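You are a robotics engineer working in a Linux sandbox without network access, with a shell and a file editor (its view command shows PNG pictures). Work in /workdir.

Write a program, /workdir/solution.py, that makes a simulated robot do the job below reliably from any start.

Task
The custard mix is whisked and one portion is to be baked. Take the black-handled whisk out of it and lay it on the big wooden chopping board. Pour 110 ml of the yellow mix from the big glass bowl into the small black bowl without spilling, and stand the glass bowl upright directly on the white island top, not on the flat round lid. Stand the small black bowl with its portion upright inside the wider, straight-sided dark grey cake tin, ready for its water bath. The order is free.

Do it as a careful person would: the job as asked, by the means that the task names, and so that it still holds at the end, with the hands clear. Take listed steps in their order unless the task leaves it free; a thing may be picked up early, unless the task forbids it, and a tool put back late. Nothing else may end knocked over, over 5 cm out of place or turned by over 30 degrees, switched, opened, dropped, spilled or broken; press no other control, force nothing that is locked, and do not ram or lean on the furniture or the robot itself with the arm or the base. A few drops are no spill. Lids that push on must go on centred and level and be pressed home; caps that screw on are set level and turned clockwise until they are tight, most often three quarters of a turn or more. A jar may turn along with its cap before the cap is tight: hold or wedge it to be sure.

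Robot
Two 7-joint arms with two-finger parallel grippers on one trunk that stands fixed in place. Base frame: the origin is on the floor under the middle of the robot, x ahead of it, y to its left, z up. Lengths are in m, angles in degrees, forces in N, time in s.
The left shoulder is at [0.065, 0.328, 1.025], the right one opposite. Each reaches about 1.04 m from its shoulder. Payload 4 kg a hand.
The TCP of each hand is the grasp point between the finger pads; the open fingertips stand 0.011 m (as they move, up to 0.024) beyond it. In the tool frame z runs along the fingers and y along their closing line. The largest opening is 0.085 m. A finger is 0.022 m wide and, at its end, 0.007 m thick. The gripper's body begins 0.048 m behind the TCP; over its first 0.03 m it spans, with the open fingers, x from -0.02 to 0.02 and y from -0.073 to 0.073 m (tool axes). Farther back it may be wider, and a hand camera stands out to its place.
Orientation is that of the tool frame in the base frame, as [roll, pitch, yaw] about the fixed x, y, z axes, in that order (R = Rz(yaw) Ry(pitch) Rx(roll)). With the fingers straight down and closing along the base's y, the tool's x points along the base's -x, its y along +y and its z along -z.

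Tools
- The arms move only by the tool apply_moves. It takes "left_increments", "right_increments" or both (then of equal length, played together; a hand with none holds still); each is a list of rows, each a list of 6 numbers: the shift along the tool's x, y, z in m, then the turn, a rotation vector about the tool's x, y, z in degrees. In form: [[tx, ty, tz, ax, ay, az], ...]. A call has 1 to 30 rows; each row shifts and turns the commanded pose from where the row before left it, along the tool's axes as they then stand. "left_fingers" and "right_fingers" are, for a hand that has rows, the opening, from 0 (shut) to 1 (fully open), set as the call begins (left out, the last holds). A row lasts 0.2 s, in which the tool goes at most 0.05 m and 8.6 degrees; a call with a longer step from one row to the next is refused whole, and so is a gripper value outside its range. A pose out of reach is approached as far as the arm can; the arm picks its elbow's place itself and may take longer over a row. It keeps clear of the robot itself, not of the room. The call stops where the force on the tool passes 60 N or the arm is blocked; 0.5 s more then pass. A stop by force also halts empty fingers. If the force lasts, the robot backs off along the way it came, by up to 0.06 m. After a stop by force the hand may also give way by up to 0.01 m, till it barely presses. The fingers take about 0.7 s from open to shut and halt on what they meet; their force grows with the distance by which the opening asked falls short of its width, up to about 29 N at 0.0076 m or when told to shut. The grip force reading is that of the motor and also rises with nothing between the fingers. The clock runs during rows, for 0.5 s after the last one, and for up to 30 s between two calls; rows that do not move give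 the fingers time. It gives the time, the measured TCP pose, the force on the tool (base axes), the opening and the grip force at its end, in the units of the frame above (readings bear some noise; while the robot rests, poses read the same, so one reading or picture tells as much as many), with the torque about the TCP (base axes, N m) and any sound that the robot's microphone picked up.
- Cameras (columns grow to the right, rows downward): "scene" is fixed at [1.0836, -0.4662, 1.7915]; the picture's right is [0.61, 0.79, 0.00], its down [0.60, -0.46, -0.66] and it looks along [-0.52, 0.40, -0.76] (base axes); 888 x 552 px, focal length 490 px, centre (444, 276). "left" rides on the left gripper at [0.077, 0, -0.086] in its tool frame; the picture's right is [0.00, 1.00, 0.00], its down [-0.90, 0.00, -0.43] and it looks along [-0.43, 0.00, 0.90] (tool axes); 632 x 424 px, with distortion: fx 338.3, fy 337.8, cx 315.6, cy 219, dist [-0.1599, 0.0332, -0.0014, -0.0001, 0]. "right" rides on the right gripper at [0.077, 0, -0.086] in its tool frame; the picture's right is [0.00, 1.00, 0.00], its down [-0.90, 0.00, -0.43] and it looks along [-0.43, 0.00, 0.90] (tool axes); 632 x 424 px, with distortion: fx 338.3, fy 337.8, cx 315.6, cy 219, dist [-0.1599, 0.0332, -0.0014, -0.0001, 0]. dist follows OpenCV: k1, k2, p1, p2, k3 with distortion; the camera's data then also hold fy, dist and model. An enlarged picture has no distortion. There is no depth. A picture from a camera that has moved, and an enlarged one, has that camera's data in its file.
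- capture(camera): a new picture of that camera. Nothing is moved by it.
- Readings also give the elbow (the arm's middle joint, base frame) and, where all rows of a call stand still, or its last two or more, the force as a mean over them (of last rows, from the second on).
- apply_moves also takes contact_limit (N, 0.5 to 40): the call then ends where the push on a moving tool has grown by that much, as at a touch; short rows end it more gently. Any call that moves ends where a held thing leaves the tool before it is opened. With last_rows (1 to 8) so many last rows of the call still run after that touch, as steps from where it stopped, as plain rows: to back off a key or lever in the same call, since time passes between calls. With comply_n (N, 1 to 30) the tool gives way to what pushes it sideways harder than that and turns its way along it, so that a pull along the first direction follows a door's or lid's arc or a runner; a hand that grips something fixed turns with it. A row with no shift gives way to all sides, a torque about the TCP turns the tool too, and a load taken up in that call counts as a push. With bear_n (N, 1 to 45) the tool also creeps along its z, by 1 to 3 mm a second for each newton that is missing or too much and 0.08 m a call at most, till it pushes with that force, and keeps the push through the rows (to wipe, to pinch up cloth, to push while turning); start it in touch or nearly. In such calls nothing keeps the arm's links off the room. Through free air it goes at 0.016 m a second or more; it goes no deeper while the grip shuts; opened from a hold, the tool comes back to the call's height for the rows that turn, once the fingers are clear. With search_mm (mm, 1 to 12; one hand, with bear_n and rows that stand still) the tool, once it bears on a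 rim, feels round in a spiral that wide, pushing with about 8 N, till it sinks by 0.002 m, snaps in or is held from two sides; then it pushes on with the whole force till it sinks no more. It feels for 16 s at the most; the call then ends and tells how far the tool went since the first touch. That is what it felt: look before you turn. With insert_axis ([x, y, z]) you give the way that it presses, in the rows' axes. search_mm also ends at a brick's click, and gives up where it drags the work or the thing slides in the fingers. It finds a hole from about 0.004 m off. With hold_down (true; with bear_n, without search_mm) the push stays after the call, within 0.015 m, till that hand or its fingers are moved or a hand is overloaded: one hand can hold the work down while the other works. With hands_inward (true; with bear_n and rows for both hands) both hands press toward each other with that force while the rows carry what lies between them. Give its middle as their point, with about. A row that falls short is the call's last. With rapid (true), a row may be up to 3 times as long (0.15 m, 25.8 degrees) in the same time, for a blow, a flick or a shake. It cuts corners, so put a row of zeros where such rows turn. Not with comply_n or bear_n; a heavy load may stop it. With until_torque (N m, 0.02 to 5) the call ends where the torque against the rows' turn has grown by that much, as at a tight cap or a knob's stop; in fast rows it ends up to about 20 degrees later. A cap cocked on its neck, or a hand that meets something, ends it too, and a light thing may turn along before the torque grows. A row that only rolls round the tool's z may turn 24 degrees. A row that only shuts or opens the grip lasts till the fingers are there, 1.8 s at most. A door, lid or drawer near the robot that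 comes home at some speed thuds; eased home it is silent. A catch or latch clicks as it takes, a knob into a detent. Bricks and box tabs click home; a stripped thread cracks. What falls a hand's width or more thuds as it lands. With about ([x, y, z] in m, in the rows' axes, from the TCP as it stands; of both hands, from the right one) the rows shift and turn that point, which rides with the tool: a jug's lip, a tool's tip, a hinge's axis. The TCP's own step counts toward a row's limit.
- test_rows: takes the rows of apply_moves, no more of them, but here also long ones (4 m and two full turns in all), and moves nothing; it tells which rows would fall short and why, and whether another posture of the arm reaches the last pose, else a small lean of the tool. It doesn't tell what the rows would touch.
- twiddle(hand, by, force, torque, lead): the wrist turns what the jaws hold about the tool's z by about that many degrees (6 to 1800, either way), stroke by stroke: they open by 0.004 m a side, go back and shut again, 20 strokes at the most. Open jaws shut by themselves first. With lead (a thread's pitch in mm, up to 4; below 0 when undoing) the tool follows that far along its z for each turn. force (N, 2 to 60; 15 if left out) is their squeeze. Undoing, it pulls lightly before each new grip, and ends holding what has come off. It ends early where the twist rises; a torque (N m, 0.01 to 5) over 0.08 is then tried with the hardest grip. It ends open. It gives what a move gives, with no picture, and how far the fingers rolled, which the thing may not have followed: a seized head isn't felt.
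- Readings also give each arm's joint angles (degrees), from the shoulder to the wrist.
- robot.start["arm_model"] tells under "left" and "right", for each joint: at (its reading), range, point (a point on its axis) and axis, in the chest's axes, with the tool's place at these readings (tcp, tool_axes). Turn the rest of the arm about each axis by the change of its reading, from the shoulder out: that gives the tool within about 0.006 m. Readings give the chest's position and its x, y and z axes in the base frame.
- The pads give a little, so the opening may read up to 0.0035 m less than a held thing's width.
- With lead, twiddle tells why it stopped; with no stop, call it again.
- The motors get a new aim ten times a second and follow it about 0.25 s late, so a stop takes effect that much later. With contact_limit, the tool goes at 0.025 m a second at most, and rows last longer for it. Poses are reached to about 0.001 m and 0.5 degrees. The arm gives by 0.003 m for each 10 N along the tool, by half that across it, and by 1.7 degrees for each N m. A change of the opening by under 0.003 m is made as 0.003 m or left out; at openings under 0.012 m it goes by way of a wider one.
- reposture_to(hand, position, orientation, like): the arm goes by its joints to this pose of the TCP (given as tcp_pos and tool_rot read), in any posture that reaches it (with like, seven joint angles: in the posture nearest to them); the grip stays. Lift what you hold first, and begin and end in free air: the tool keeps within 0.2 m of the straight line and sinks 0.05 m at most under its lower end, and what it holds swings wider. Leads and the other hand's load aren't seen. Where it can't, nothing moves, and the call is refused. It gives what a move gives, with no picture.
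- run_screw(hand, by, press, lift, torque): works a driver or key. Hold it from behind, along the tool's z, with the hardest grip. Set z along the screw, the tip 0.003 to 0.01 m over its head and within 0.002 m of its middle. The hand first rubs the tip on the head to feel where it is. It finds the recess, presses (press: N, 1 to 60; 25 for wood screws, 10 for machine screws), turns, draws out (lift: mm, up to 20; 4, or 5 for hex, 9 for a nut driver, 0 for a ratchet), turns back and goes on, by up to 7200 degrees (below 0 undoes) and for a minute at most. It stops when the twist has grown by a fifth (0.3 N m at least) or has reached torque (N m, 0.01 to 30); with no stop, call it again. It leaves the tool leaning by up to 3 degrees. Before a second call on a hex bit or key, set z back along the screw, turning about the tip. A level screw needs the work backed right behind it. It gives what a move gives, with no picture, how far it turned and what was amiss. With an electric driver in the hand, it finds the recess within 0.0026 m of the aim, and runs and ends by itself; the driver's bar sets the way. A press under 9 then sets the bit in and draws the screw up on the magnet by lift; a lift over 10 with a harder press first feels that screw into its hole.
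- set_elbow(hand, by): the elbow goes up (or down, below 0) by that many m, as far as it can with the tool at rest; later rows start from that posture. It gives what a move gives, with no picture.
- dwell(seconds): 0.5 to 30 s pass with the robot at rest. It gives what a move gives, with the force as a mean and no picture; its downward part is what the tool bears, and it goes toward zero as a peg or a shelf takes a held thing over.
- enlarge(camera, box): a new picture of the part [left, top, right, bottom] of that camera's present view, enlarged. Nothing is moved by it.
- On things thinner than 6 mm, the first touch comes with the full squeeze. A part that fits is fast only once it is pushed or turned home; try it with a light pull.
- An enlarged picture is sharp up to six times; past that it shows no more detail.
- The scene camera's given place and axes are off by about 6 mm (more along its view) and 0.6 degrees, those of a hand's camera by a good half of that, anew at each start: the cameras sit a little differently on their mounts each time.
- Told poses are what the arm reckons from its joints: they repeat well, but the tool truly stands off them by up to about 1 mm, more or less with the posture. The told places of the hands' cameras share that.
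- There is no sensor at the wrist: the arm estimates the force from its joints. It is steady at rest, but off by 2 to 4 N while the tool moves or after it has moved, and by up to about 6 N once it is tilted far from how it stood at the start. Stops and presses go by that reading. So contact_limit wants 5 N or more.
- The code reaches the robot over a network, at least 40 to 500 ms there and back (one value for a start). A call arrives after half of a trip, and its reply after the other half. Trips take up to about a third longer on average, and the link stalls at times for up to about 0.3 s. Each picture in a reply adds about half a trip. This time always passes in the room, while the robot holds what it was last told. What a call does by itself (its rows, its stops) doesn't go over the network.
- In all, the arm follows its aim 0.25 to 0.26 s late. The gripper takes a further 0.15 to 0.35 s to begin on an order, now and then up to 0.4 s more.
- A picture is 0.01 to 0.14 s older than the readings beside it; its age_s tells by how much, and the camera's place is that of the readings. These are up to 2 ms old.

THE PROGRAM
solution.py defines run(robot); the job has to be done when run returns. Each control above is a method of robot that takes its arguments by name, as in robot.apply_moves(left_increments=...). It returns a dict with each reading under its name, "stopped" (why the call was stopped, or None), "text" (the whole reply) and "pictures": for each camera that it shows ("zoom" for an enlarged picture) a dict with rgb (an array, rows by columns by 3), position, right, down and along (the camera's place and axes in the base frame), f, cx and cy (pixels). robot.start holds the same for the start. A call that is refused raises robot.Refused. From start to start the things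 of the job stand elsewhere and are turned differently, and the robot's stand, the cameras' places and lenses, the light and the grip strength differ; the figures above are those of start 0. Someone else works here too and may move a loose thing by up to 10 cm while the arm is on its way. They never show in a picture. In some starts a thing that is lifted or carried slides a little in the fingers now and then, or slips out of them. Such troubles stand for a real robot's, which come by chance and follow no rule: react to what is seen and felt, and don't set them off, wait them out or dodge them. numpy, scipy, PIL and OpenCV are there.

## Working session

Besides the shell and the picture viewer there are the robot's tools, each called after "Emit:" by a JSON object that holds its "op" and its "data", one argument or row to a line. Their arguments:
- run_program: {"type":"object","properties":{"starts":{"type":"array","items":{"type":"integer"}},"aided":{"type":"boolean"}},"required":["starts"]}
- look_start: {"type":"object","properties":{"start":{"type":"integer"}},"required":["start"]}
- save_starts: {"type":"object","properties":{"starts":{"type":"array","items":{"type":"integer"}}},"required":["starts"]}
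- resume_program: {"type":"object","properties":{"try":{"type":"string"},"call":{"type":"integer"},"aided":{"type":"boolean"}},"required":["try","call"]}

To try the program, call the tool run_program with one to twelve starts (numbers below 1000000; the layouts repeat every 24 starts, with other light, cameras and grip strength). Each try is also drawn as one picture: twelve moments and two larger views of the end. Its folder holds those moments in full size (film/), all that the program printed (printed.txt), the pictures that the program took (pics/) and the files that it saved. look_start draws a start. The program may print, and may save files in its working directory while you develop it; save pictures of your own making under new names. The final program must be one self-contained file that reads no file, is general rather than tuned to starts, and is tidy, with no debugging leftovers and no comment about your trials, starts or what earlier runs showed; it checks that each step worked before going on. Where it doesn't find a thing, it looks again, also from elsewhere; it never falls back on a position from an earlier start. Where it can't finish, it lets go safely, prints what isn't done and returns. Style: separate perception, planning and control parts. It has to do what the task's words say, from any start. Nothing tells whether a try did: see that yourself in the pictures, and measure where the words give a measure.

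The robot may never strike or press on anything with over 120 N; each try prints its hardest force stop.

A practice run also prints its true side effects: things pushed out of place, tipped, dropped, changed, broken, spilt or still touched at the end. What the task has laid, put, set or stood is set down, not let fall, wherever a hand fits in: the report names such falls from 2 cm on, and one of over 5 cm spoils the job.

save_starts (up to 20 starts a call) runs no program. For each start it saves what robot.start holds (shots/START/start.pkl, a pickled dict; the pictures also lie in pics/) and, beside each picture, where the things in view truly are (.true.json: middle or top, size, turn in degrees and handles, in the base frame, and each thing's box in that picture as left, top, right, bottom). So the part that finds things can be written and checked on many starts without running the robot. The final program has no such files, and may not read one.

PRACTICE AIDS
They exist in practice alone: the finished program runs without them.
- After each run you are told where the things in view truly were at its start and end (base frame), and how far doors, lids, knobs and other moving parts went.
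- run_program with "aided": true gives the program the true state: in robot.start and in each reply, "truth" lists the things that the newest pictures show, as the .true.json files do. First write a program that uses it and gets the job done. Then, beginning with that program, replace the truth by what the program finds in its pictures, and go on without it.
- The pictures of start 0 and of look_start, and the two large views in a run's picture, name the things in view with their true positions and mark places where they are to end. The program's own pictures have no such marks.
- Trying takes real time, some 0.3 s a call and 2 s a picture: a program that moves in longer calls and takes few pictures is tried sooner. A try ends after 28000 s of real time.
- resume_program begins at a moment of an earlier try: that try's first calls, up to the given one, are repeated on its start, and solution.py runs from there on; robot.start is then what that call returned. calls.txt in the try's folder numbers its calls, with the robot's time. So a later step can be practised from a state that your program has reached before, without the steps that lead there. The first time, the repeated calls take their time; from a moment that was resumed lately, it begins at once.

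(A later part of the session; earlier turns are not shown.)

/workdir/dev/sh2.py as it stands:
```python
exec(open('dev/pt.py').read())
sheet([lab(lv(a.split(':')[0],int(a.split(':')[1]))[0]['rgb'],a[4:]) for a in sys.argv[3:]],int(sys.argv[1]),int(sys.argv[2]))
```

Emit:
{"op": "run_program", "data": {
  "starts": [24,25,26,27,28,29,30,31,32,33,34,35],
  "aided": true
}}

```text
start 24: the program ran to its end; ended at 273 s after 130 calls; force stops 0; side effects: spilled 120 ml or g; black bowl is still touched; something was spilt; picture: runs/016_start24/film.png
truly, at the start (base frame, m): whisk middle [0.572, 0.028, 0.999], turned 11.0 degrees; big chopping board top [0.612, -0.322, 0.959], turned 90.0 degrees; glass mixing bowl middle [0.647, 0.038, 0.96], turned 90.0 degrees; black bowl middle [0.466, 0.264, 0.945], turned -165.0 degrees; island top [0.83, 0.02, 0.91], turned 90.0 degrees; cake tin top [0.74, 0.31, 0.914], turned 90.0 degrees; bowl lid middle [0.632, 0.036, 0.915], turned 90.0 degrees
truly, at the end (base frame, m): whisk middle [0.6, -0.319, 0.983], turned -59.0 degrees; big chopping board top [0.612, -0.322, 0.959], turned 90.0 degrees; glass mixing bowl middle [0.866, -0.009, 0.957], turned 84.0 degrees; black bowl middle [0.39, 0.331, 1.142], turned -148.0 degrees; island top [0.83, 0.02, 0.91], turned 90.0 degrees; cake tin top [0.74, 0.31, 0.914], turned 90.0 degrees; chopping board middle [0.612, -0.322, 0.935], turned 89.0 degrees; sieve middle [0.675, 0.531, 0.932], turned -153.0 degrees; cake tin middle [0.74, 0.31, 0.947], turned 90.0 degrees
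truly, parts that move: kitchen timer dial turns from 0 (shut) to 355 (open) degrees: 0 at the start, 0 to 0 on the way, 0 at the end
RESULT trouble at call 40 the glass bowl slipped from the fingers
RESULT poured 117.9 fill 554.8289295565636 heading 0.0 tilt 28.9 trip 0.34 looks 22
RESULT dump [0.33, 0.35, 1.16] 180 -80
Stopped: row 1 steps farther than a row can; nothing moved.
Not done: the black bowl does not stand in the cake tin

start 25: the program ran to its end; ended at 212 s after 114 calls; force stops 0; side effects: spilled 112 ml or g; black bowl is still touched; something was spilt; picture: runs/016_start25/film.png
truly, at the start (base frame, m): whisk middle [0.522, 0.028, 0.999], turned 11.0 degrees; big chopping board top [0.562, -0.322, 0.959], turned 90.0 degrees; glass mixing bowl middle [0.597, 0.038, 0.96], turned 90.0 degrees; black bowl middle [0.409, 0.253, 0.945], turned 170.0 degrees; island top [0.78, 0.02, 0.91], turned 90.0 degrees; cake tin top [0.69, 0.31, 0.914], turned 90.0 degrees; bowl lid middle [0.582, 0.036, 0.915], turned 90.0 degrees; chopping board middle [0.562, -0.322, 0.935], turned 89.0 degrees
truly, at the end (base frame, m): whisk middle [0.549, -0.314, 0.983], turned -56.0 degrees; big chopping board top [0.562, -0.322, 0.959], turned 90.0 degrees; glass mixing bowl middle [0.818, -0.009, 0.957], turned 89.0 degrees; black bowl middle [0.382, 0.331, 1.143], turned -180.0 degrees; island top [0.78, 0.02, 0.91], turned 90.0 degrees; cake tin top [0.69, 0.31, 0.914], turned 90.0 degrees; chopping board middle [0.562, -0.322, 0.935], turned 89.0 degrees; sieve middle [0.625, 0.532, 0.932], turned -153.0 degrees; cake tin middle [0.69, 0.31, 0.947], turned 90.0 degrees
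truly, parts that move: kitchen timer dial turns from 0 (shut) to 355 (open) degrees: 0 at the start, 0 to 0 on the way, 0 at the end
RESULT poured 110.5 fill 602.9655861199171 heading 0.0 tilt 26.4 trip 0.22 looks 25
RESULT dump [0.33, 0.35, 1.16] 0 -80
Stopped: the controller broke the call off; the robot may have moved.
Not done: the black bowl does not stand in the cake tin

start 26: the program ran to its end; ended at 198 s after 124 calls; force stops 0; side effects: spilled 115 ml or g; black bowl is still touched; something was spilt; picture: runs/016_start26/film.png
truly, at the start (base frame, m): whisk middle [0.522, 0.078, 0.999], turned 11.0 degrees; big chopping board top [0.562, -0.272, 0.959], turned 90.0 degrees; glass mixing bowl middle [0.597, 0.088, 0.96], turned 90.0 degrees; black bowl middle [0.445, 0.319, 0.945], turned -98.0 degrees; island top [0.78, 0.07, 0.91], turned 90.0 degrees; cake tin top [0.69, 0.36, 0.914], turned 90.0 degrees; bowl lid middle [0.582, 0.086, 0.915], turned 90.0 degrees; chopping board middle [0.562, -0.272, 0.935], turned 89.0 degrees; cake tin middle [0.69, 0.36, 0.947], turned 90.0 degrees; sieve middle [0.625, 0.582, 0.932], turned -153.0 degrees
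truly, at the end (base frame, m): whisk middle [0.559, -0.264, 0.983], turned -59.0 degrees; big chopping board top [0.562, -0.272, 0.959], turned 90.0 degrees; glass mixing bowl middle [0.817, 0.038, 0.957], turned 90.0 degrees; black bowl middle [0.384, 0.331, 1.142], turned -92.0 degrees; island top [0.78, 0.07, 0.91], turned 90.0 degrees; cake tin top [0.69, 0.36, 0.914], turned 90.0 degrees; chopping board middle [0.562, -0.272, 0.935], turned 89.0 degrees; sieve middle [0.625, 0.582, 0.932], turned -153.0 degrees; cake tin middle [0.69, 0.36, 0.947], turned 90.0 degrees; measuring jug middle [0.617, -0.538, 0.969], turned -5.0 degrees
truly, parts that move: kitchen timer dial turns from 0 (shut) to 355 (open) degrees: 0 at the start, 0 to 0 on the way, 0 at the end
RESULT poured 112.3 fill 488.756815299739 heading 0.0 tilt 31.1 trip 0.10 looks 31
RESULT dump [0.33, 0.35, 1.16] 0 -80
Stopped: the controller broke the call off; the robot may have moved.
Not done: the black bowl does not stand in the cake tin

start 27: the program ran to its end; ended at 253 s after 141 calls; force stops 0; side effects: spilled 122 ml or g; black bowl is still touched; something was spilt; picture: runs/016_start27/film.png
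truly, at the start (base frame, m): whisk middle [0.472, -0.022, 0.999], turned 11.0 degrees; big chopping board top [0.512, -0.372, 0.959], turned 90.0 degrees; glass mixing bowl middle [0.547, -0.012, 0.96], turned 90.0 degrees; black bowl middle [0.372, 0.205, 0.945], turned -174.0 degrees; island top [0.73, -0.03, 0.91], turned 90.0 degrees; cake tin top [0.64, 0.26, 0.914], turned 90.0 degrees; bowl lid middle [0.532, -0.014, 0.915], turned 90.0 degrees; chopping board middle [0.512, -0.372, 0.935], turned 89.0 degrees; cake tin middle [0.64, 0.26, 0.947], turned 90.0 degrees; sieve middle [0.575, 0.481, 0.932], turned -153.0 degrees
truly, at the end (base frame, m): whisk middle [0.505, -0.366, 0.983], turned -56.0 degrees; big chopping board top [0.512, -0.372, 0.959], turned 90.0 degrees; glass mixing bowl middle [0.771, -0.057, 0.957], turned 92.0 degrees; black bowl middle [0.385, 0.331, 1.144], turned -160.0 degrees; island top [0.73, -0.03, 0.91], turned 90.0 degrees; cake tin top [0.64, 0.26, 0.914], turned 90.0 degrees; chopping board middle [0.512, -0.372, 0.935], turned 89.0 degrees; sieve middle [0.575, 0.481, 0.932], turned -153.0 degrees; cake tin middle [0.64, 0.26, 0.947], turned 90.0 degrees; bowl lid middle [0.532, -0.013, 0.915], turned 90.0 degrees; spent vanilla pod middle [0.724, -0.301, 0.912], turned 94.0 degrees
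truly, parts that move: kitchen timer dial turns from 0 (shut) to 355 (open) degrees: 0 at the start, 0 to 0 on the way, 0 at the end
RESULT poured 117.9 fill 678.0182237407649 heading 0.0 tilt 24.8 trip 0.19 looks 29
RESULT dump [0.33, 0.35, 1.16] 180 -80
Stopped: row 1 steps farther than a row can; nothing moved.
Not done: the black bowl does not stand in the cake tin

start 28: the program ran to its end; ended at 195 s after 123 calls; force stops 0; side effects: spilled 111 ml or g; black bowl is still touched; something was spilt; picture: runs/016_start28/film.png
truly, at the start (base frame, m): whisk middle [0.572, 0.028, 0.999], turned 11.0 degrees; big chopping board top [0.612, -0.322, 0.959], turned 90.0 degrees; glass mixing bowl middle [0.647, 0.038, 0.96], turned 90.0 degrees; black bowl middle [0.469, 0.247, 0.945], turned -176.0 degrees; island top [0.83, 0.02, 0.91], turned 90.0 degrees; cake tin top [0.74, 0.31, 0.914], turned 90.0 degrees; bowl lid middle [0.632, 0.036, 0.915], turned 90.0 degrees; chopping board middle [0.612, -0.322, 0.935], turned 89.0 degrees
truly, at the end (base frame, m): whisk middle [0.61, -0.321, 0.983], turned -58.0 degrees; big chopping board top [0.612, -0.322, 0.959], turned 90.0 degrees; glass mixing bowl middle [0.869, -0.012, 0.957], turned 91.0 degrees; black bowl middle [0.382, 0.33, 1.144], turned -172.0 degrees; island top [0.83, 0.02, 0.91], turned 90.0 degrees; cake tin top [0.74, 0.31, 0.914], turned 90.0 degrees; chopping board middle [0.612, -0.322, 0.935], turned 89.0 degrees; sieve middle [0.675, 0.532, 0.932], turned -153.0 degrees; cake tin middle [0.74, 0.31, 0.947], turned 90.0 degrees
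truly, parts that move: kitchen timer dial turns from 0 (shut) to 355 (open) degrees: 0 at the start, 0 to 0 on the way, 0 at the end
RESULT poured 107.6 fill 561.3099493340297 heading 0.0 tilt 28.1 trip 0.06 looks 28
RESULT dump [0.33, 0.35, 1.16] 180 -80
Stopped: row 1 steps farther than a row can; nothing moved.
Not done: the black bowl does not stand in the cake tin

start 29: the program ran to its end; ended at 255 s after 111 calls; force stops 0; side effects: spilled 123 ml or g; black bowl is still touched; something was spilt; picture: runs/016_start29/film.png
truly, at the start (base frame, m): whisk middle [0.522, -0.022, 0.999], turned 11.0 degrees; big chopping board top [0.562, -0.372, 0.959], turned 90.0 degrees; glass mixing bowl middle [0.597, -0.012, 0.96], turned 90.0 degrees; black bowl middle [0.399, 0.203, 0.945], turned 91.0 degrees; island top [0.78, -0.03, 0.91], turned 90.0 degrees; cake tin top [0.69, 0.26, 0.914], turned 90.0 degrees; bowl lid middle [0.582, -0.014, 0.915], turned 90.0 degrees; chopping board middle [0.562, -0.372, 0.935], turned 89.0 degrees; cake tin middle [0.69, 0.26, 0.947], turned 90.0 degrees
truly, at the end (base frame, m): whisk middle [0.557, -0.372, 0.983], turned -59.0 degrees; big chopping board top [0.562, -0.372, 0.959], turned 90.0 degrees; glass mixing bowl middle [0.817, -0.061, 0.957], turned 90.0 degrees; black bowl middle [0.334, 0.349, 1.125], turned 28.0 degrees; island top [0.78, -0.03, 0.91], turned 90.0 degrees; cake tin top [0.69, 0.26, 0.914], turned 90.0 degrees; sieve middle [0.625, 0.481, 0.932], turned -153.0 degrees; chopping board middle [0.562, -0.372, 0.935], turned 89.0 degrees; cake tin middle [0.69, 0.26, 0.947], turned 90.0 degrees; bowl lid middle [0.582, -0.014, 0.915], turned 90.0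 degrees
truly, parts that move: kitchen timer dial turns from 0 (shut) to 355 (open) degrees: 0 at the start, 0 to 0 on the way, 0 at the end
RESULT poured 116.1 fill 667.9215214712223 heading 0.0 tilt 25.0 trip 0.55 looks 20
RESULT dump [0.33, 0.35, 1.16] 0 -80

start 30: the program ran to its end; ended at 227 s after 119 calls; force stops 0; side effects: spilled 123 ml or g; black bowl is still touched; something was spilt; picture: runs/016_start30/film.png
truly, at the start (base frame, m): whisk middle [0.472, 0.028, 0.999], turned 11.0 degrees; big chopping board top [0.512, -0.322, 0.959], turned 90.0 degrees; glass mixing bowl middle [0.547, 0.038, 0.96], turned 90.0 degrees; black bowl middle [0.348, 0.252, 0.945], turned 93.0 degrees; island top [0.73, 0.02, 0.91], turned 90.0 degrees; cake tin top [0.64, 0.31, 0.914], turned 90.0 degrees; bowl lid middle [0.532, 0.036, 0.915], turned 90.0 degrees; cake tin middle [0.64, 0.31, 0.947], turned 90.0 degrees; chopping board middle [0.512, -0.322, 0.935], turned 89.0 degrees; sieve middle [0.575, 0.531, 0.932], turned -153.0 degrees
truly, at the end (base frame, m): whisk middle [0.514, -0.323, 0.983], turned -55.0 degrees; big chopping board top [0.512, -0.322, 0.959], turned 90.0 degrees; glass mixing bowl middle [0.764, -0.012, 0.957], turned 91.0 degrees; black bowl middle [0.387, 0.331, 1.144], turned 108.0 degrees; island top [0.73, 0.02, 0.91], turned 90.0 degrees; cake tin top [0.64, 0.31, 0.914], turned 90.0 degrees; chopping board middle [0.512, -0.322, 0.935], turned 89.0 degrees; sieve middle [0.575, 0.531, 0.932], turned -153.0 degrees; cake tin middle [0.64, 0.31, 0.947], turned 90.0 degrees; bowl lid middle [0.532, 0.036, 0.915], turned 90.0 degrees; measuring jug middle [0.567, -0.588, 0.969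], turned -5.0 degrees; spent vanilla pod middle [0.724, -0.251, 0.912], turned 94.0 degrees
truly, parts that move: kitchen timer dial turns from 0 (shut) to 355 (open) degrees: 0 at the start, 0 to 0 on the way, 0 at the end
RESULT poured 121.7 fill 502.39579264829445 heading 30.0 tilt 30.4 trip 0.30 looks 25
RESULT dump [0.33, 0.35, 1.16] 180 -80
Stopped: row 1 steps farther than a row can; nothing moved.
Not done: the black bowl does not stand in the cake tin

start 31: the program ran to its end; ended at 238 s after 105 calls; force stops 0; side effects: spilled 116 ml or g; black bowl is still touched; something was spilt; picture: runs/016_start31/film.png
truly, at the start (base frame, m): whisk middle [0.522, 0.078, 0.999], turned 11.0 degrees; big chopping board top [0.562, -0.272, 0.959], turned 90.0 degrees; glass mixing bowl middle [0.597, 0.088, 0.96], turned 90.0 degrees; black bowl middle [0.417, 0.322, 0.945], turned 102.0 degrees; island top [0.78, 0.07, 0.91], turned 90.0 degrees; cake tin top [0.69, 0.36, 0.914], turned 90.0 degrees; bowl lid middle [0.582, 0.086, 0.915], turned 90.0 degrees; chopping board middle [0.562, -0.272, 0.935], turned 89.0 degrees; cake tin middle [0.69, 0.36, 0.947], turned 90.0 degrees; sieve middle [0.625, 0.582, 0.932], turned -153.0 degrees
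truly, at the end (base frame, m): whisk middle [0.563, -0.271, 0.983], turned -58.0 degrees; big chopping board top [0.562, -0.272, 0.959], turned 90.0 degrees; glass mixing bowl middle [0.816, 0.04, 0.957], turned 90.0 degrees; black bowl middle [0.385, 0.331, 1.144], turned 109.0 degrees; island top [0.78, 0.07, 0.91], turned 90.0 degrees; cake tin top [0.69, 0.36, 0.914], turned 90.0 degrees; chopping board middle [0.562, -0.272, 0.935], turned 89.0 degrees; sieve middle [0.625, 0.582, 0.932], turned -153.0 degrees; cake tin middle [0.69, 0.36, 0.947], turned 90.0 degrees; measuring jug middle [0.617, -0.538, 0.969], turned -5.0 degrees
truly, parts that move: kitchen timer dial turns from 0 (shut) to 355 (open) degrees: 0 at the start, 0 to 0 on the way, 0 at the end
RESULT poured 116.1 fill 522.2246782858759 heading 0.0 tilt 29.4 trip 0.46 looks 17
RESULT dump [0.33, 0.35, 1.16] 0 -80
Stopped: the controller broke the call off; the robot may have moved.
Not done: the black bowl does not stand in the cake tin

start 32: the program ran to its end; ended at 214 s after 114 calls; force stops 0; side effects: spilled 119 ml or g; black bowl is still touched; something was spilt; picture: runs/016_start32/film.png
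truly, at the start (base frame, m): whisk middle [0.472, 0.028, 0.999], turned 11.0 degrees; big chopping board top [0.512, -0.322, 0.959], turned 90.0 degrees; glass mixing bowl middle [0.547, 0.038, 0.96], turned 90.0 degrees; black bowl middle [0.417, 0.262, 0.945], turned 167.0 degrees; island top [0.73, 0.02, 0.91], turned 90.0 degrees; cake tin top [0.64, 0.31, 0.914], turned 90.0 degrees; bowl lid middle [0.532, 0.036, 0.915], turned 90.0 degrees; sieve middle [0.575, 0.531, 0.932], turned -153.0 degrees; chopping board middle [0.512, -0.322, 0.935], turned 89.0 degrees; cake tin middle [0.64, 0.31, 0.947], turned 90.0 degrees
truly, at the end (base frame, m): whisk middle [0.514, -0.324, 0.983], turned -58.0 degrees; big chopping board top [0.512, -0.322, 0.959], turned 90.0 degrees; glass mixing bowl middle [0.765, -0.015, 0.957], turned 90.0 degrees; black bowl middle [0.384, 0.331, 1.143], turned -180.0 degrees; island top [0.73, 0.02, 0.91], turned 90.0 degrees; cake tin top [0.64, 0.31, 0.914], turned 90.0 degrees; chopping board middle [0.512, -0.322, 0.935], turned 89.0 degrees; sieve middle [0.575, 0.531, 0.932], turned -153.0 degrees; cake tin middle [0.64, 0.31, 0.947], turned 90.0 degrees; bowl lid middle [0.532, 0.036, 0.915], turned 90.0 degrees; measuring jug middle [0.567, -0.588, 0.969], turned -5.0 degrees; spent vanilla pod middle [0.724, -0.251, 0.912], turned 94.0 degrees
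truly, parts that move: kitchen timer dial turns from 0 (shut) to 355 (open) degrees: 0 at the start, 0 to 0 on the way, 0 at the end
RESULT poured 114.2 fill 627.7151471857281 heading 0.0 tilt 26.0 trip 0.20 looks 20
RESULT dump [0.33, 0.35, 1.16] 180 -80
Stopped: row 1 steps farther than a row can; nothing moved.
Not done: the black bowl does not stand in the cake tin

start 33: the program ran to its end; ended at 227 s after 110 calls; force stops 0; side effects: spilled 119 ml or g; black bowl is still touched; something was spilt; picture: runs/016_start33/film.png
truly, at the start (base frame, m): whisk middle [0.572, 0.028, 0.999], turned 11.0 degrees; big chopping board top [0.612, -0.322, 0.959], turned 90.0 degrees; glass mixing bowl middle [0.647, 0.038, 0.96], turned 90.0 degrees; black bowl middle [0.486, 0.27, 0.945], turned 90.0 degrees; island top [0.83, 0.02, 0.91], turned 90.0 degrees; cake tin top [0.74, 0.31, 0.914], turned 90.0 degrees; bowl lid middle [0.632, 0.036, 0.915], turned 90.0 degrees; chopping board middle [0.612, -0.322, 0.935], turned 89.0 degrees; cake tin middle [0.74, 0.31, 0.947], turned 90.0 degrees
truly, at the end (base frame, m): whisk middle [0.601, -0.319, 0.983], turned -56.0 degrees; big chopping board top [0.612, -0.322, 0.959], turned 90.0 degrees; glass mixing bowl middle [0.864, -0.013, 0.957], turned 90.0 degrees; black bowl middle [0.338, 0.331, 1.133], turned 27.0 degrees; island top [0.83, 0.02, 0.91], turned 90.0 degrees; cake tin top [0.74, 0.31, 0.914], turned 90.0 degrees; chopping board middle [0.612, -0.322, 0.935], turned 89.0 degrees; sieve middle [0.675, 0.531, 0.932], turned -153.0 degrees; cake tin middle [0.74, 0.31, 0.947], turned 90.0 degrees
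truly, parts that move: kitchen timer dial turns from 0 (shut) to 355 (open) degrees: 0 at the start, 0 to 0 on the way, 0 at the end
RESULT poured 117.9 fill 582.8144806146926 heading 0.0 tilt 27.1 trip 0.35 looks 19
RESULT dump [0.33, 0.35, 1.16] 0 -80

start 34: the program ran to its end; ended at 195 s after 129 calls; force stops 0; side effects: spilled 118 ml or g; black bowl is still touched; something was spilt; picture: runs/016_start34/film.png
truly, at the start (base frame, m): whisk middle [0.572, 0.028, 0.999], turned 11.0 degrees; big chopping board top [0.612, -0.322, 0.959], turned 90.0 degrees; glass mixing bowl middle [0.647, 0.038, 0.96], turned 90.0 degrees; black bowl middle [0.527, 0.268, 0.945], turned 168.0 degrees; island top [0.83, 0.02, 0.91], turned 90.0 degrees; cake tin top [0.74, 0.31, 0.914], turned 90.0 degrees; bowl lid middle [0.632, 0.036, 0.915], turned 90.0 degrees; chopping board middle [0.612, -0.322, 0.935], turned 89.0 degrees; sieve middle [0.675, 0.531, 0.932], turned -153.0 degrees
truly, at the end (base frame, m): whisk middle [0.601, -0.328, 0.983], turned -55.0 degrees; big chopping board top [0.612, -0.322, 0.959], turned 90.0 degrees; glass mixing bowl middle [0.87, -0.013, 0.957], turned 90.0 degrees; black bowl middle [0.338, 0.332, 1.134], turned 102.0 degrees; island top [0.83, 0.02, 0.91], turned 90.0 degrees; cake tin top [0.74, 0.31, 0.914], turned 90.0 degrees; chopping board middle [0.612, -0.322, 0.935], turned 89.0 degrees; sieve middle [0.675, 0.531, 0.932], turned -153.0 degrees; cake tin middle [0.74, 0.31, 0.947], turned 90.0 degrees
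truly, parts that move: kitchen timer dial turns from 0 (shut) to 355 (open) degrees: 0 at the start, 0 to 0 on the way, 0 at the end
RESULT poured 110.5 fill 618.6240138121884 heading 0.0 tilt 26.7 trip 0.09 looks 34
RESULT dump [0.33, 0.35, 1.16] 0 -80

start 35: the program ran to its end; ended at 200 s after 128 calls; force stops 0; side effects: spilled 116 ml or g; black bowl is still touched; something was spilt; picture: runs/016_start35/film.png
truly, at the start (base frame, m): whisk middle [0.522, 0.028, 0.999], turned 11.0 degrees; big chopping board top [0.562, -0.322, 0.959], turned 90.0 degrees; glass mixing bowl middle [0.597, 0.038, 0.96], turned 90.0 degrees; black bowl middle [0.407, 0.255, 0.945], turned 173.0 degrees; island top [0.78, 0.02, 0.91], turned 90.0 degrees; cake tin top [0.69, 0.31, 0.914], turned 90.0 degrees; bowl lid middle [0.582, 0.036, 0.915], turned 90.0 degrees
truly, at the end (base frame, m): whisk middle [0.56, -0.317, 0.983], turned -58.0 degrees; big chopping board top [0.562, -0.322, 0.959], turned 90.0 degrees; glass mixing bowl middle [0.812, -0.015, 0.957], turned 90.0 degrees; black bowl middle [0.382, 0.331, 1.143], turned -180.0 degrees; island top [0.78, 0.02, 0.91], turned 90.0 degrees; cake tin top [0.69, 0.31, 0.914], turned 90.0 degrees; chopping board middle [0.562, -0.322, 0.935], turned 89.0 degrees; sieve middle [0.625, 0.532, 0.932], turned -153.0 degrees; cake tin middle [0.69, 0.31, 0.947], turned 90.0 degrees
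truly, parts that move: kitchen timer dial turns from 0 (shut) to 355 (open) degrees: 0 at the start, 0 to 0 on the way, 0 at the end
RESULT poured 114.2 fill 652.1108674117692 heading 0.0 tilt 25.8 trip 0.08 looks 32
RESULT dump [0.33, 0.35, 1.16] 180 -80
Stopped: row 1 steps farther than a row can; nothing moved.
Not done: the black bowl does not stand in the cake tin
```

```bash
cd /workdir; sed -n '/glass_heading/,/enlarge/p' runs/016_start24/log.txt | grep -v "capture\|fit_dark\|spot_" | cut -c1-260; for k in 24 25 26 27 28 29 30 31 32 33 34 35; do echo -n "$k: "; grep SUNK runs/016_start$k/log.txt | awk '{printf "%.0f ", $2*1000}'; echo -n " | "; grep custard_in_glass runs/016_start$k/log.txt | awk '{printf "%.0f ", $3}'; echo; done; for k in 29 33 34; do echo 016_start$k:$(grep capture runs/016_start$k/log.txt | tail -1 | awk '{print $1}'); done > /tmp/l; python3 dev/sh2.py 3 400 $(cat /tmp/l)
```

```text
      glass_heading -> 0.000 [0.01s]
 34   86.5 apply_ l n12 [0.6525, 0.1594, 1.0362] F[-2, -2, 0] w0.0378 J[3, 19, -13, 107, -12, 7, -7] r n12 [0.6525, -0.0865, 1.0379] F[-1, 0, 0] w0.0378 J[26, 21, 4, 103, 1, 8, -29]  
      fit_glass_rim -> (P[0.645 0.041 1.006] r[0. 0. 0.], 1.274) [0.04s]
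      fit_glass_rim -> (P[0.646 0.038 1.005] r[0. 0. 0.], 1.517) [0.04s]
 37   88.7 apply_ l n1 [0.6517, 0.1606, 1.0362] F[-2, -2, 1] w0.0378 J[2, 19, -13, 107, -12, 7, -7] r n1 [0.6525, -0.0846, 1.0369] F[0, 0, 0] w0.0378 J[26, 21, 4, 103, 2, 8, -29]  
 38   91.6 apply_ l n5 [0.6503, 0.1448, 0.9883] F[-1, -1, 0] w0.0378 J[6, 24, -12, 111, -12, -1, -8] r n5 [0.6508, -0.0681, 0.9899] F[-1, 0, 1] w0.0378 J[31, 25, 8, 106, 1, 1, -31]  
 39   94.0 apply_ l n5 [0.6499, 0.1424, 0.9898] F[-5, -3, 2] w0.0070 J[2, 24, -16, 111, -12, -2, -7] r n5 [0.651, -0.0673, 0.99] F[1, 1, 1] w0.0074 J[29, 25, 6, 106, 1, 0, -31]  
      TRUTH glass mixing bowl [0.647, 0.039, 0.96] 0
 40   98.7 apply_ l n18 [0.6527, 0.1495, 1.0734] F[-1, -1, -13] w0.0137 J[19, 16, 3, 102, -3, 16, -17] r n18 [0.6523, -0.0678, 1.0852] F[-1, 2, -1] w0.0000 J[32, 18, 8, 97, 1, 17, -31] ['stopped in row 17 (right hand): the held thing left the tool; the command
      TRUTH glass mixing bowl [0.638, 0.07, 0.998] 26
RESULT trouble at call 40 the glass bowl slipped from the fingers
 41  103.2 apply_ l n30 [0.6523, 0.1476, 1.0294] F[-1, -2, -8] w0.0094 J[13, 19, -4, 106, -11, 7, -10] r n30 [0.6523, -0.0631, 1.0056] F[-2, 0, 0] w0.0000 J[22, 24, -2, 106, -4, -1, -26] ["stopped in row 13 (left hand): the force on the tool changed by as much
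      TRUTH glass mixing bowl [0.645, 0.055, 0.97] 16
      TRUTH bowl lid [0.633, 0.033, 0.915] 0
 42  105.5 apply_ l n23 [0.6521, 0.1482, 1.0179] F[-1, -1, -6] w0.0082 J[6, 21, -11, 108, -12, 5, -8] r n23 [0.6544, -0.0648, 1.013] F[0, 0, 1] w0.0000 J[28, 24, 4, 104, -4, 3, -26] ["stopped in row 5 (left hand): the force on the tool changed by as much as wa
      TRUTH glass mixing bowl [0.646, 0.051, 0.967] 10
      sink -> 0.031 [0.13s]
 43  108.2 apply_ l n5 [0.652, 0.1469, 1.019] F[-2, -2, 2] w0.0382 J[10, 20, -7, 108, -12, 5, -9] r n5 [0.6527, -0.062, 1.0132] F[0, 4, 2] w0.0386 J[27, 24, 4, 104, -4, 4, -26]  
      TRUTH glass mixing bowl [0.65, 0.046, 0.966] 10
      TRUTH bowl lid [0.632, 0.031, 0.915] 0
 44  111.0 apply_ l n6 [0.6534, 0.1627, 1.0663] F[-3, 0, 2] w0.0382 J[7, 16, -8, 103, -12, 14, -8] r n6 [0.6545, -0.0803, 1.0646] F[-2, 1, -1] w0.0378 J[28, 19, 6, 99, -3, 15, -26]  
      TRUTH glass mixing bowl [0.65, 0.04, 0.96] 0
 45  114.2 apply_ l n12 [0.3794, 0.3822, 1.1893] F[-2, -1, 2] w0.0382 J[-3, -17, 9, 99, -3, 73, 12]  
 46  117.5 apply_ r n12 [0.3795, -0.2597, 1.1913] F[0, 2, 0] w0.0378 J[28, -15, 5, 98, 11, 75, -24]  
 47  120.9 apply_ r n8 [0.5404, 0.0073, 1.1492] F[0, 1, -2] w0.0000 J[39, 18, -3, 73, 15, 62, -29]  
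      fit_glass_rim -> (P[0.648 0.04  1.004] r[0. 0. 0.], 1.115) [0.03s]
      glass_heading -> 0.000 [0.01s]
 49  125.6 apply_ l n12 [0.6545, 0.1634, 1.0376] F[-1, 0, 1] w0.0382 J[2, 19, -13, 107, -17, 7, -1] r n12 [0.6549, -0.0828, 1.0371] F[0, 2, -1] w0.0378 J[25, 21, 3, 102, 5, 8, -33]  
      fit_glass_rim -> (P[0.65  0.04  1.003] r[0. 0. 0.], 1.257) [0.03s]
      fit_glass_rim -> (P[0.649 0.041 1.004] r[0. 0. 0.], 1.523) [0.02s]
 52  127.7 apply_ l n1 [0.6557, 0.1634, 1.0374] F[-1, -1, 1] w0.0382 J[2, 19, -13, 106, -17, 8, -1] r n1 [0.6562, -0.0825, 1.0371] F[-1, 2, -1] w0.0378 J[25, 21, 3, 102, 5, 8, -33]  
 53  130.6 apply_ l n5 [0.6543, 0.1469, 0.9902] F[-2, -2, 1] w0.0382 J[4, 24, -14, 110, -17, -2, -2] r n5 [0.6554, -0.0663, 0.9893] F[0, 1, 0] w0.0378 J[31, 26, 8, 105, 5, 1, -35]  
 54  133.3 apply_ l n5 [0.6535, 0.144, 0.9909] F[-4, -2, 1] w0.0074 J[0, 24, -18, 110, -16, -2, -1] r n5 [0.6555, -0.0651, 0.9901] F[0, 2, 0] w0.0070 J[29, 26, 6, 105, 4, 1, -35]  
 55  137.7 apply_ l n18 [0.6539, 0.1444, 1.087] F[-4, -4, -4] w0.0074 J[9, 15, -6, 101, -18, 16, -4] r n18 [0.6558, -0.0653, 1.0864] F[1, 2, -10] w0.0066 J[28, 19, 4, 96, 3, 17, -32]  
      TRUTH glass mixing bowl [0.651, 0.04, 1.056] 0
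      TRUTH glass mixing bowl [0.65, 0.04, 1.056] 0
      fit_glass_rim -> (P[0.649 0.04  1.1  ] r[-0.  -0.1 -0. ], 1.411) [0.33s]
      custard_in_glass -> 562.327 [0.01s]
      SUNK 0.0007
      pouring_heading -> 0.000 [0.01s]
 58  146.0 apply_ l n30 [0.3362, 0.3759, 1.0851] F[-2, 1, -6] w0.0070 J[-16, -18, 20, 122, -27, 64, 37] r n30 [0.3373, 0.1623, 1.0852] F[0, -3, -6] w0.0062 J[80, 17, 12, 88, 22, 51, -88]  
      TRUTH glass mixing bowl [0.325, 0.271, 1.055] 17
      fit_glass_rim -> (P[0.338 0.272 1.097] r[ 0.9 17.9 -0.1], 1.424) [0.28s]
      fit_glass_rim -> (P[0.338 0.272 1.096] r[ 0.9 17.4 -0.1], 1.445) [0.25s]
      custard_in_glass -> 535.503 [0.02s]
      SUNK 0.0058
      black_bowl_under_lip -> [0.464 0.266 0.91 ] [0.06s]
 61  149.8 apply_ l n6 [0.3332, 0.3704, 1.0796] F[-1, 3, -9] w0.0070 J[-16, -14, 17, 118, -24, 68, 31] r n6 [0.3353, 0.1567, 1.0827] F[0, -2, -6] w0.0059 J[74, 18, 9, 85, 12, 55, -80]  
      TRUTH glass mixing bowl [0.319, 0.265, 1.052] 24
      TRUTH glass mixing bowl [0.319, 0.264, 1.052] 24
      fit_glass_rim -> (P[0.336 0.266 1.091] r[ 0.2 24.1 -0. ], 1.418) [0.30s]
      custard_in_glass -> 554.829 [0.02s]
      SUNK 0.0061
      black_bowl_under_lip -> [0.463 0.266 0.91 ] [0.06s]
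 64  152.7 apply_ l n3 [0.3346, 0.3699, 1.0793] F[-2, 3, -8] w0.0070 J[-16, -13, 16, 116, -22, 70, 28] r n3 [0.3373, 0.1561, 1.0832] F[0, -2, -6] w0.0059 J[72, 18, 8, 83, 8, 57, -76]  
      TRUTH glass mixing bowl [0.319, 0.264, 1.053] 27
      FLOW __init__ 554.83 0.0 152.89 26.81
 65        enlarge right [114, 0, 313, 192] 
      glass_heading -> 0.000 [0.01s]
107  198.6 apply_ l n2 [0.6507, 0.1424, 1.0921] F[-5, 4, -5] w0.0066 J[9, 15, -6, 101, -15, 17, -6] r n2 [0.6528, -0.0722, 1.0931] F[1, -4, -7] w0.0059 J[31, 18, 8, 96, 2, 19, -32]  
      TRUTH glass mixing bowl [0.652, 0.035, 1.058] 0
108  203.7 apply_ l n21 [0.865, 0.0987, 1.0917] F[-7, 2, -6] w0.0062 J[14, 44, 0, 50, -11, 38, -12] r n21 [0.8672, -0.1179, 1.0913] F[1, -1, -7] w0.0059 J[12, 44, -2, 51, -6, 38, -16]  
      TRUTH glass mixing bowl [0.867, -0.011, 1.055] 1
      TRUTH glass mixing bowl [0.868, -0.011, 1.055] 1
      fit_glass_rim -> (P[ 0.867 -0.009  1.098] r[-0.9 -0.3  0. ], 1.508) [0.44s]
      custard_in_glass -> 427.373 [0.02s]
      SUNK 0.0117
111  207.5 apply_ l n7 [0.8617, 0.0997, 1.0366] F[-6, 0, -6] w0.0062 J[14, 46, 0, 58, -11, 30, -11] r n7 [0.8642, -0.1164, 1.0314] F[1, -2, -6] w0.0059 J[11, 46, -4, 59, -7, 28, -14]  
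      TRUTH glass mixing bowl [0.864, -0.008, 0.997] 0
112  212.2 apply_ l n23 [0.8624, 0.0994, 0.9953] F[-4, 0, -4] w0.0062 J[13, 48, -2, 62, -11, 24, -10] r n23 [0.8652, -0.1166, 0.9915] F[-1, 0, -4] w0.0059 J[10, 48, -4, 63, -8, 23, -13] ["stopped in row 19 (left hand): the force on the tool changed by as much 
      TRUTH glass mixing bowl [0.865, -0.009, 0.957] 0
      sink -> -0.002 [0.03s]
113  214.6 apply_ l n5 [0.8622, 0.1007, 0.9956] F[-2, -2, 3] w0.0378 J[14, 48, 0, 62, -10, 24, -11] r n5 [0.8652, -0.1167, 0.9915] F[-1, 2, 0] w0.0378 J[11, 48, -4, 62, -8, 23, -13]  
      TRUTH glass mixing bowl [0.866, -0.009, 0.957] 0
114  216.8 apply_ l n6 [0.8619, 0.1167, 1.0428] F[0, -1, 0] w0.0378 J[12, 45, 0, 58, -10, 30, -10] r n6 [0.8594, -0.129, 1.0431] F[0, 2, -1] w0.0378 J[9, 44, -5, 60, -7, 28, -12]  
115  221.1 apply_ r n16 [0.3802, -0.2594, 1.1918] F[0, 1, -1] w0.0378 J[14, -15, -4, 97, 7, 74, -19]  
116  225.5 apply_ l n17 [0.3526, 0.2761, 1.1507] F[-2, 0, 2] w0.0000 J[14, -24, -1, 112, 5, 62, -12]  
118  229.3 apply_ l n8 [0.4711, 0.3392, 1.0271] F[-2, 0, 1] w0.0320 J[14, 2, 31, 116, -29, 47, 36]  
120  231.0 apply_ l n1 [0.472, 0.3373, 1.0269] F[-2, 0, 0] w0.0320 J[14, 2, 31, 116, -29, 47, 36]  
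121  234.6 apply_ l n6 [0.4722, 0.3269, 0.9784] F[-3, 0, 1] w0.0320 J[13, 6, 30, 122, -38, 39, 45]  
122  237.1 apply_ l n5 [0.4723, 0.3269, 0.9792] F[-2, -1, 3] w0.0059 J[13, 6, 30, 122, -38, 39, 45]  
      TRUTH black bowl [0.477, 0.269, 0.945] 0
123  241.5 apply_ l n18 [0.473, 0.327, 1.0778] F[-2, -2, -2] w0.0059 J[15, -2, 28, 109, -22, 54, 25]  
      TRUTH black bowl [0.477, 0.269, 1.043] 1
RESULT dump [0.33, 0.35, 1.16] 180 -80
124  248.5 apply_ l n30 [0.392, 0.3599, 1.1585] F[-1, -1, -4] w0.0059 J[1, 14, 34, 78, -27, 111, 106]  
      TRUTH black bowl [0.337, 0.344, 1.123] 1
125  254.2 apply_ l n29 [0.3922, 0.3574, 1.1615] F[-1, 0, -5] w0.0059 J[-67, 70, -48, 106, -56, 105, 141] ['the left forearm leant on something, up to 25 N', 'stops so far: 1', 'stopped in row 24 (left hand): the arm was blocked; the commanded pose is now the 
      TRUTH black bowl [0.343, 0.316, 1.178] 106
126  260.0 dwell ['stops so far: 1'] 
Stopped: row 1 steps farther than a row can; nothing moved.
Not done: the black bowl does not stand in the cake tin
128  262.0 apply_ l n1 [0.3802, 0.3797, 1.1907] F[0, -1, -6] w0.0059 J[-74, 71, -57, 106, -55, 102, 132] ['stops so far: 1'] 
      TRUTH black bowl [0.33, 0.338, 1.207] 106
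129  273.1 repost l n0 [0.3804, 0.3801, 1.1907] F[-1, -1, -2] w0.0043 J[-15, -16, 0, 98, -7, 73, 15] ['stops so far: 1'] 
      TRUTH black bowl [0.39, 0.331, 1.142] 14
24: 1 6 6 8 12  | 562 536 555 1279 427 
25: 5 -1 -0 2 3  | 628 600 603 1157 495 
26: 2 2 2 2 1  | 506 486 489 1382 397 
27: 24 1 2 3 8 9  | 664 716 666 678 1102 543 
28: 1 5 6 16 21  | 570 542 561 471 458 
29: 2 -0 -1 3 4  | 724 687 668 1451 560 
30: 8 2 1 4 2  | 513 514 502 412 396 
31: 4 2 3 2 4  | 536 522 522 1252 422 
32: 8 -2 -1 2 3  | 694 641 628 1457 533 
33: 4 1 1 2 6  | 634 588 583 481 482 
34: 2 2 2 5 3  | 675 625 619 1428 475 
35: 2 1 0 1 3  | 706 676 652 1374 508 
```

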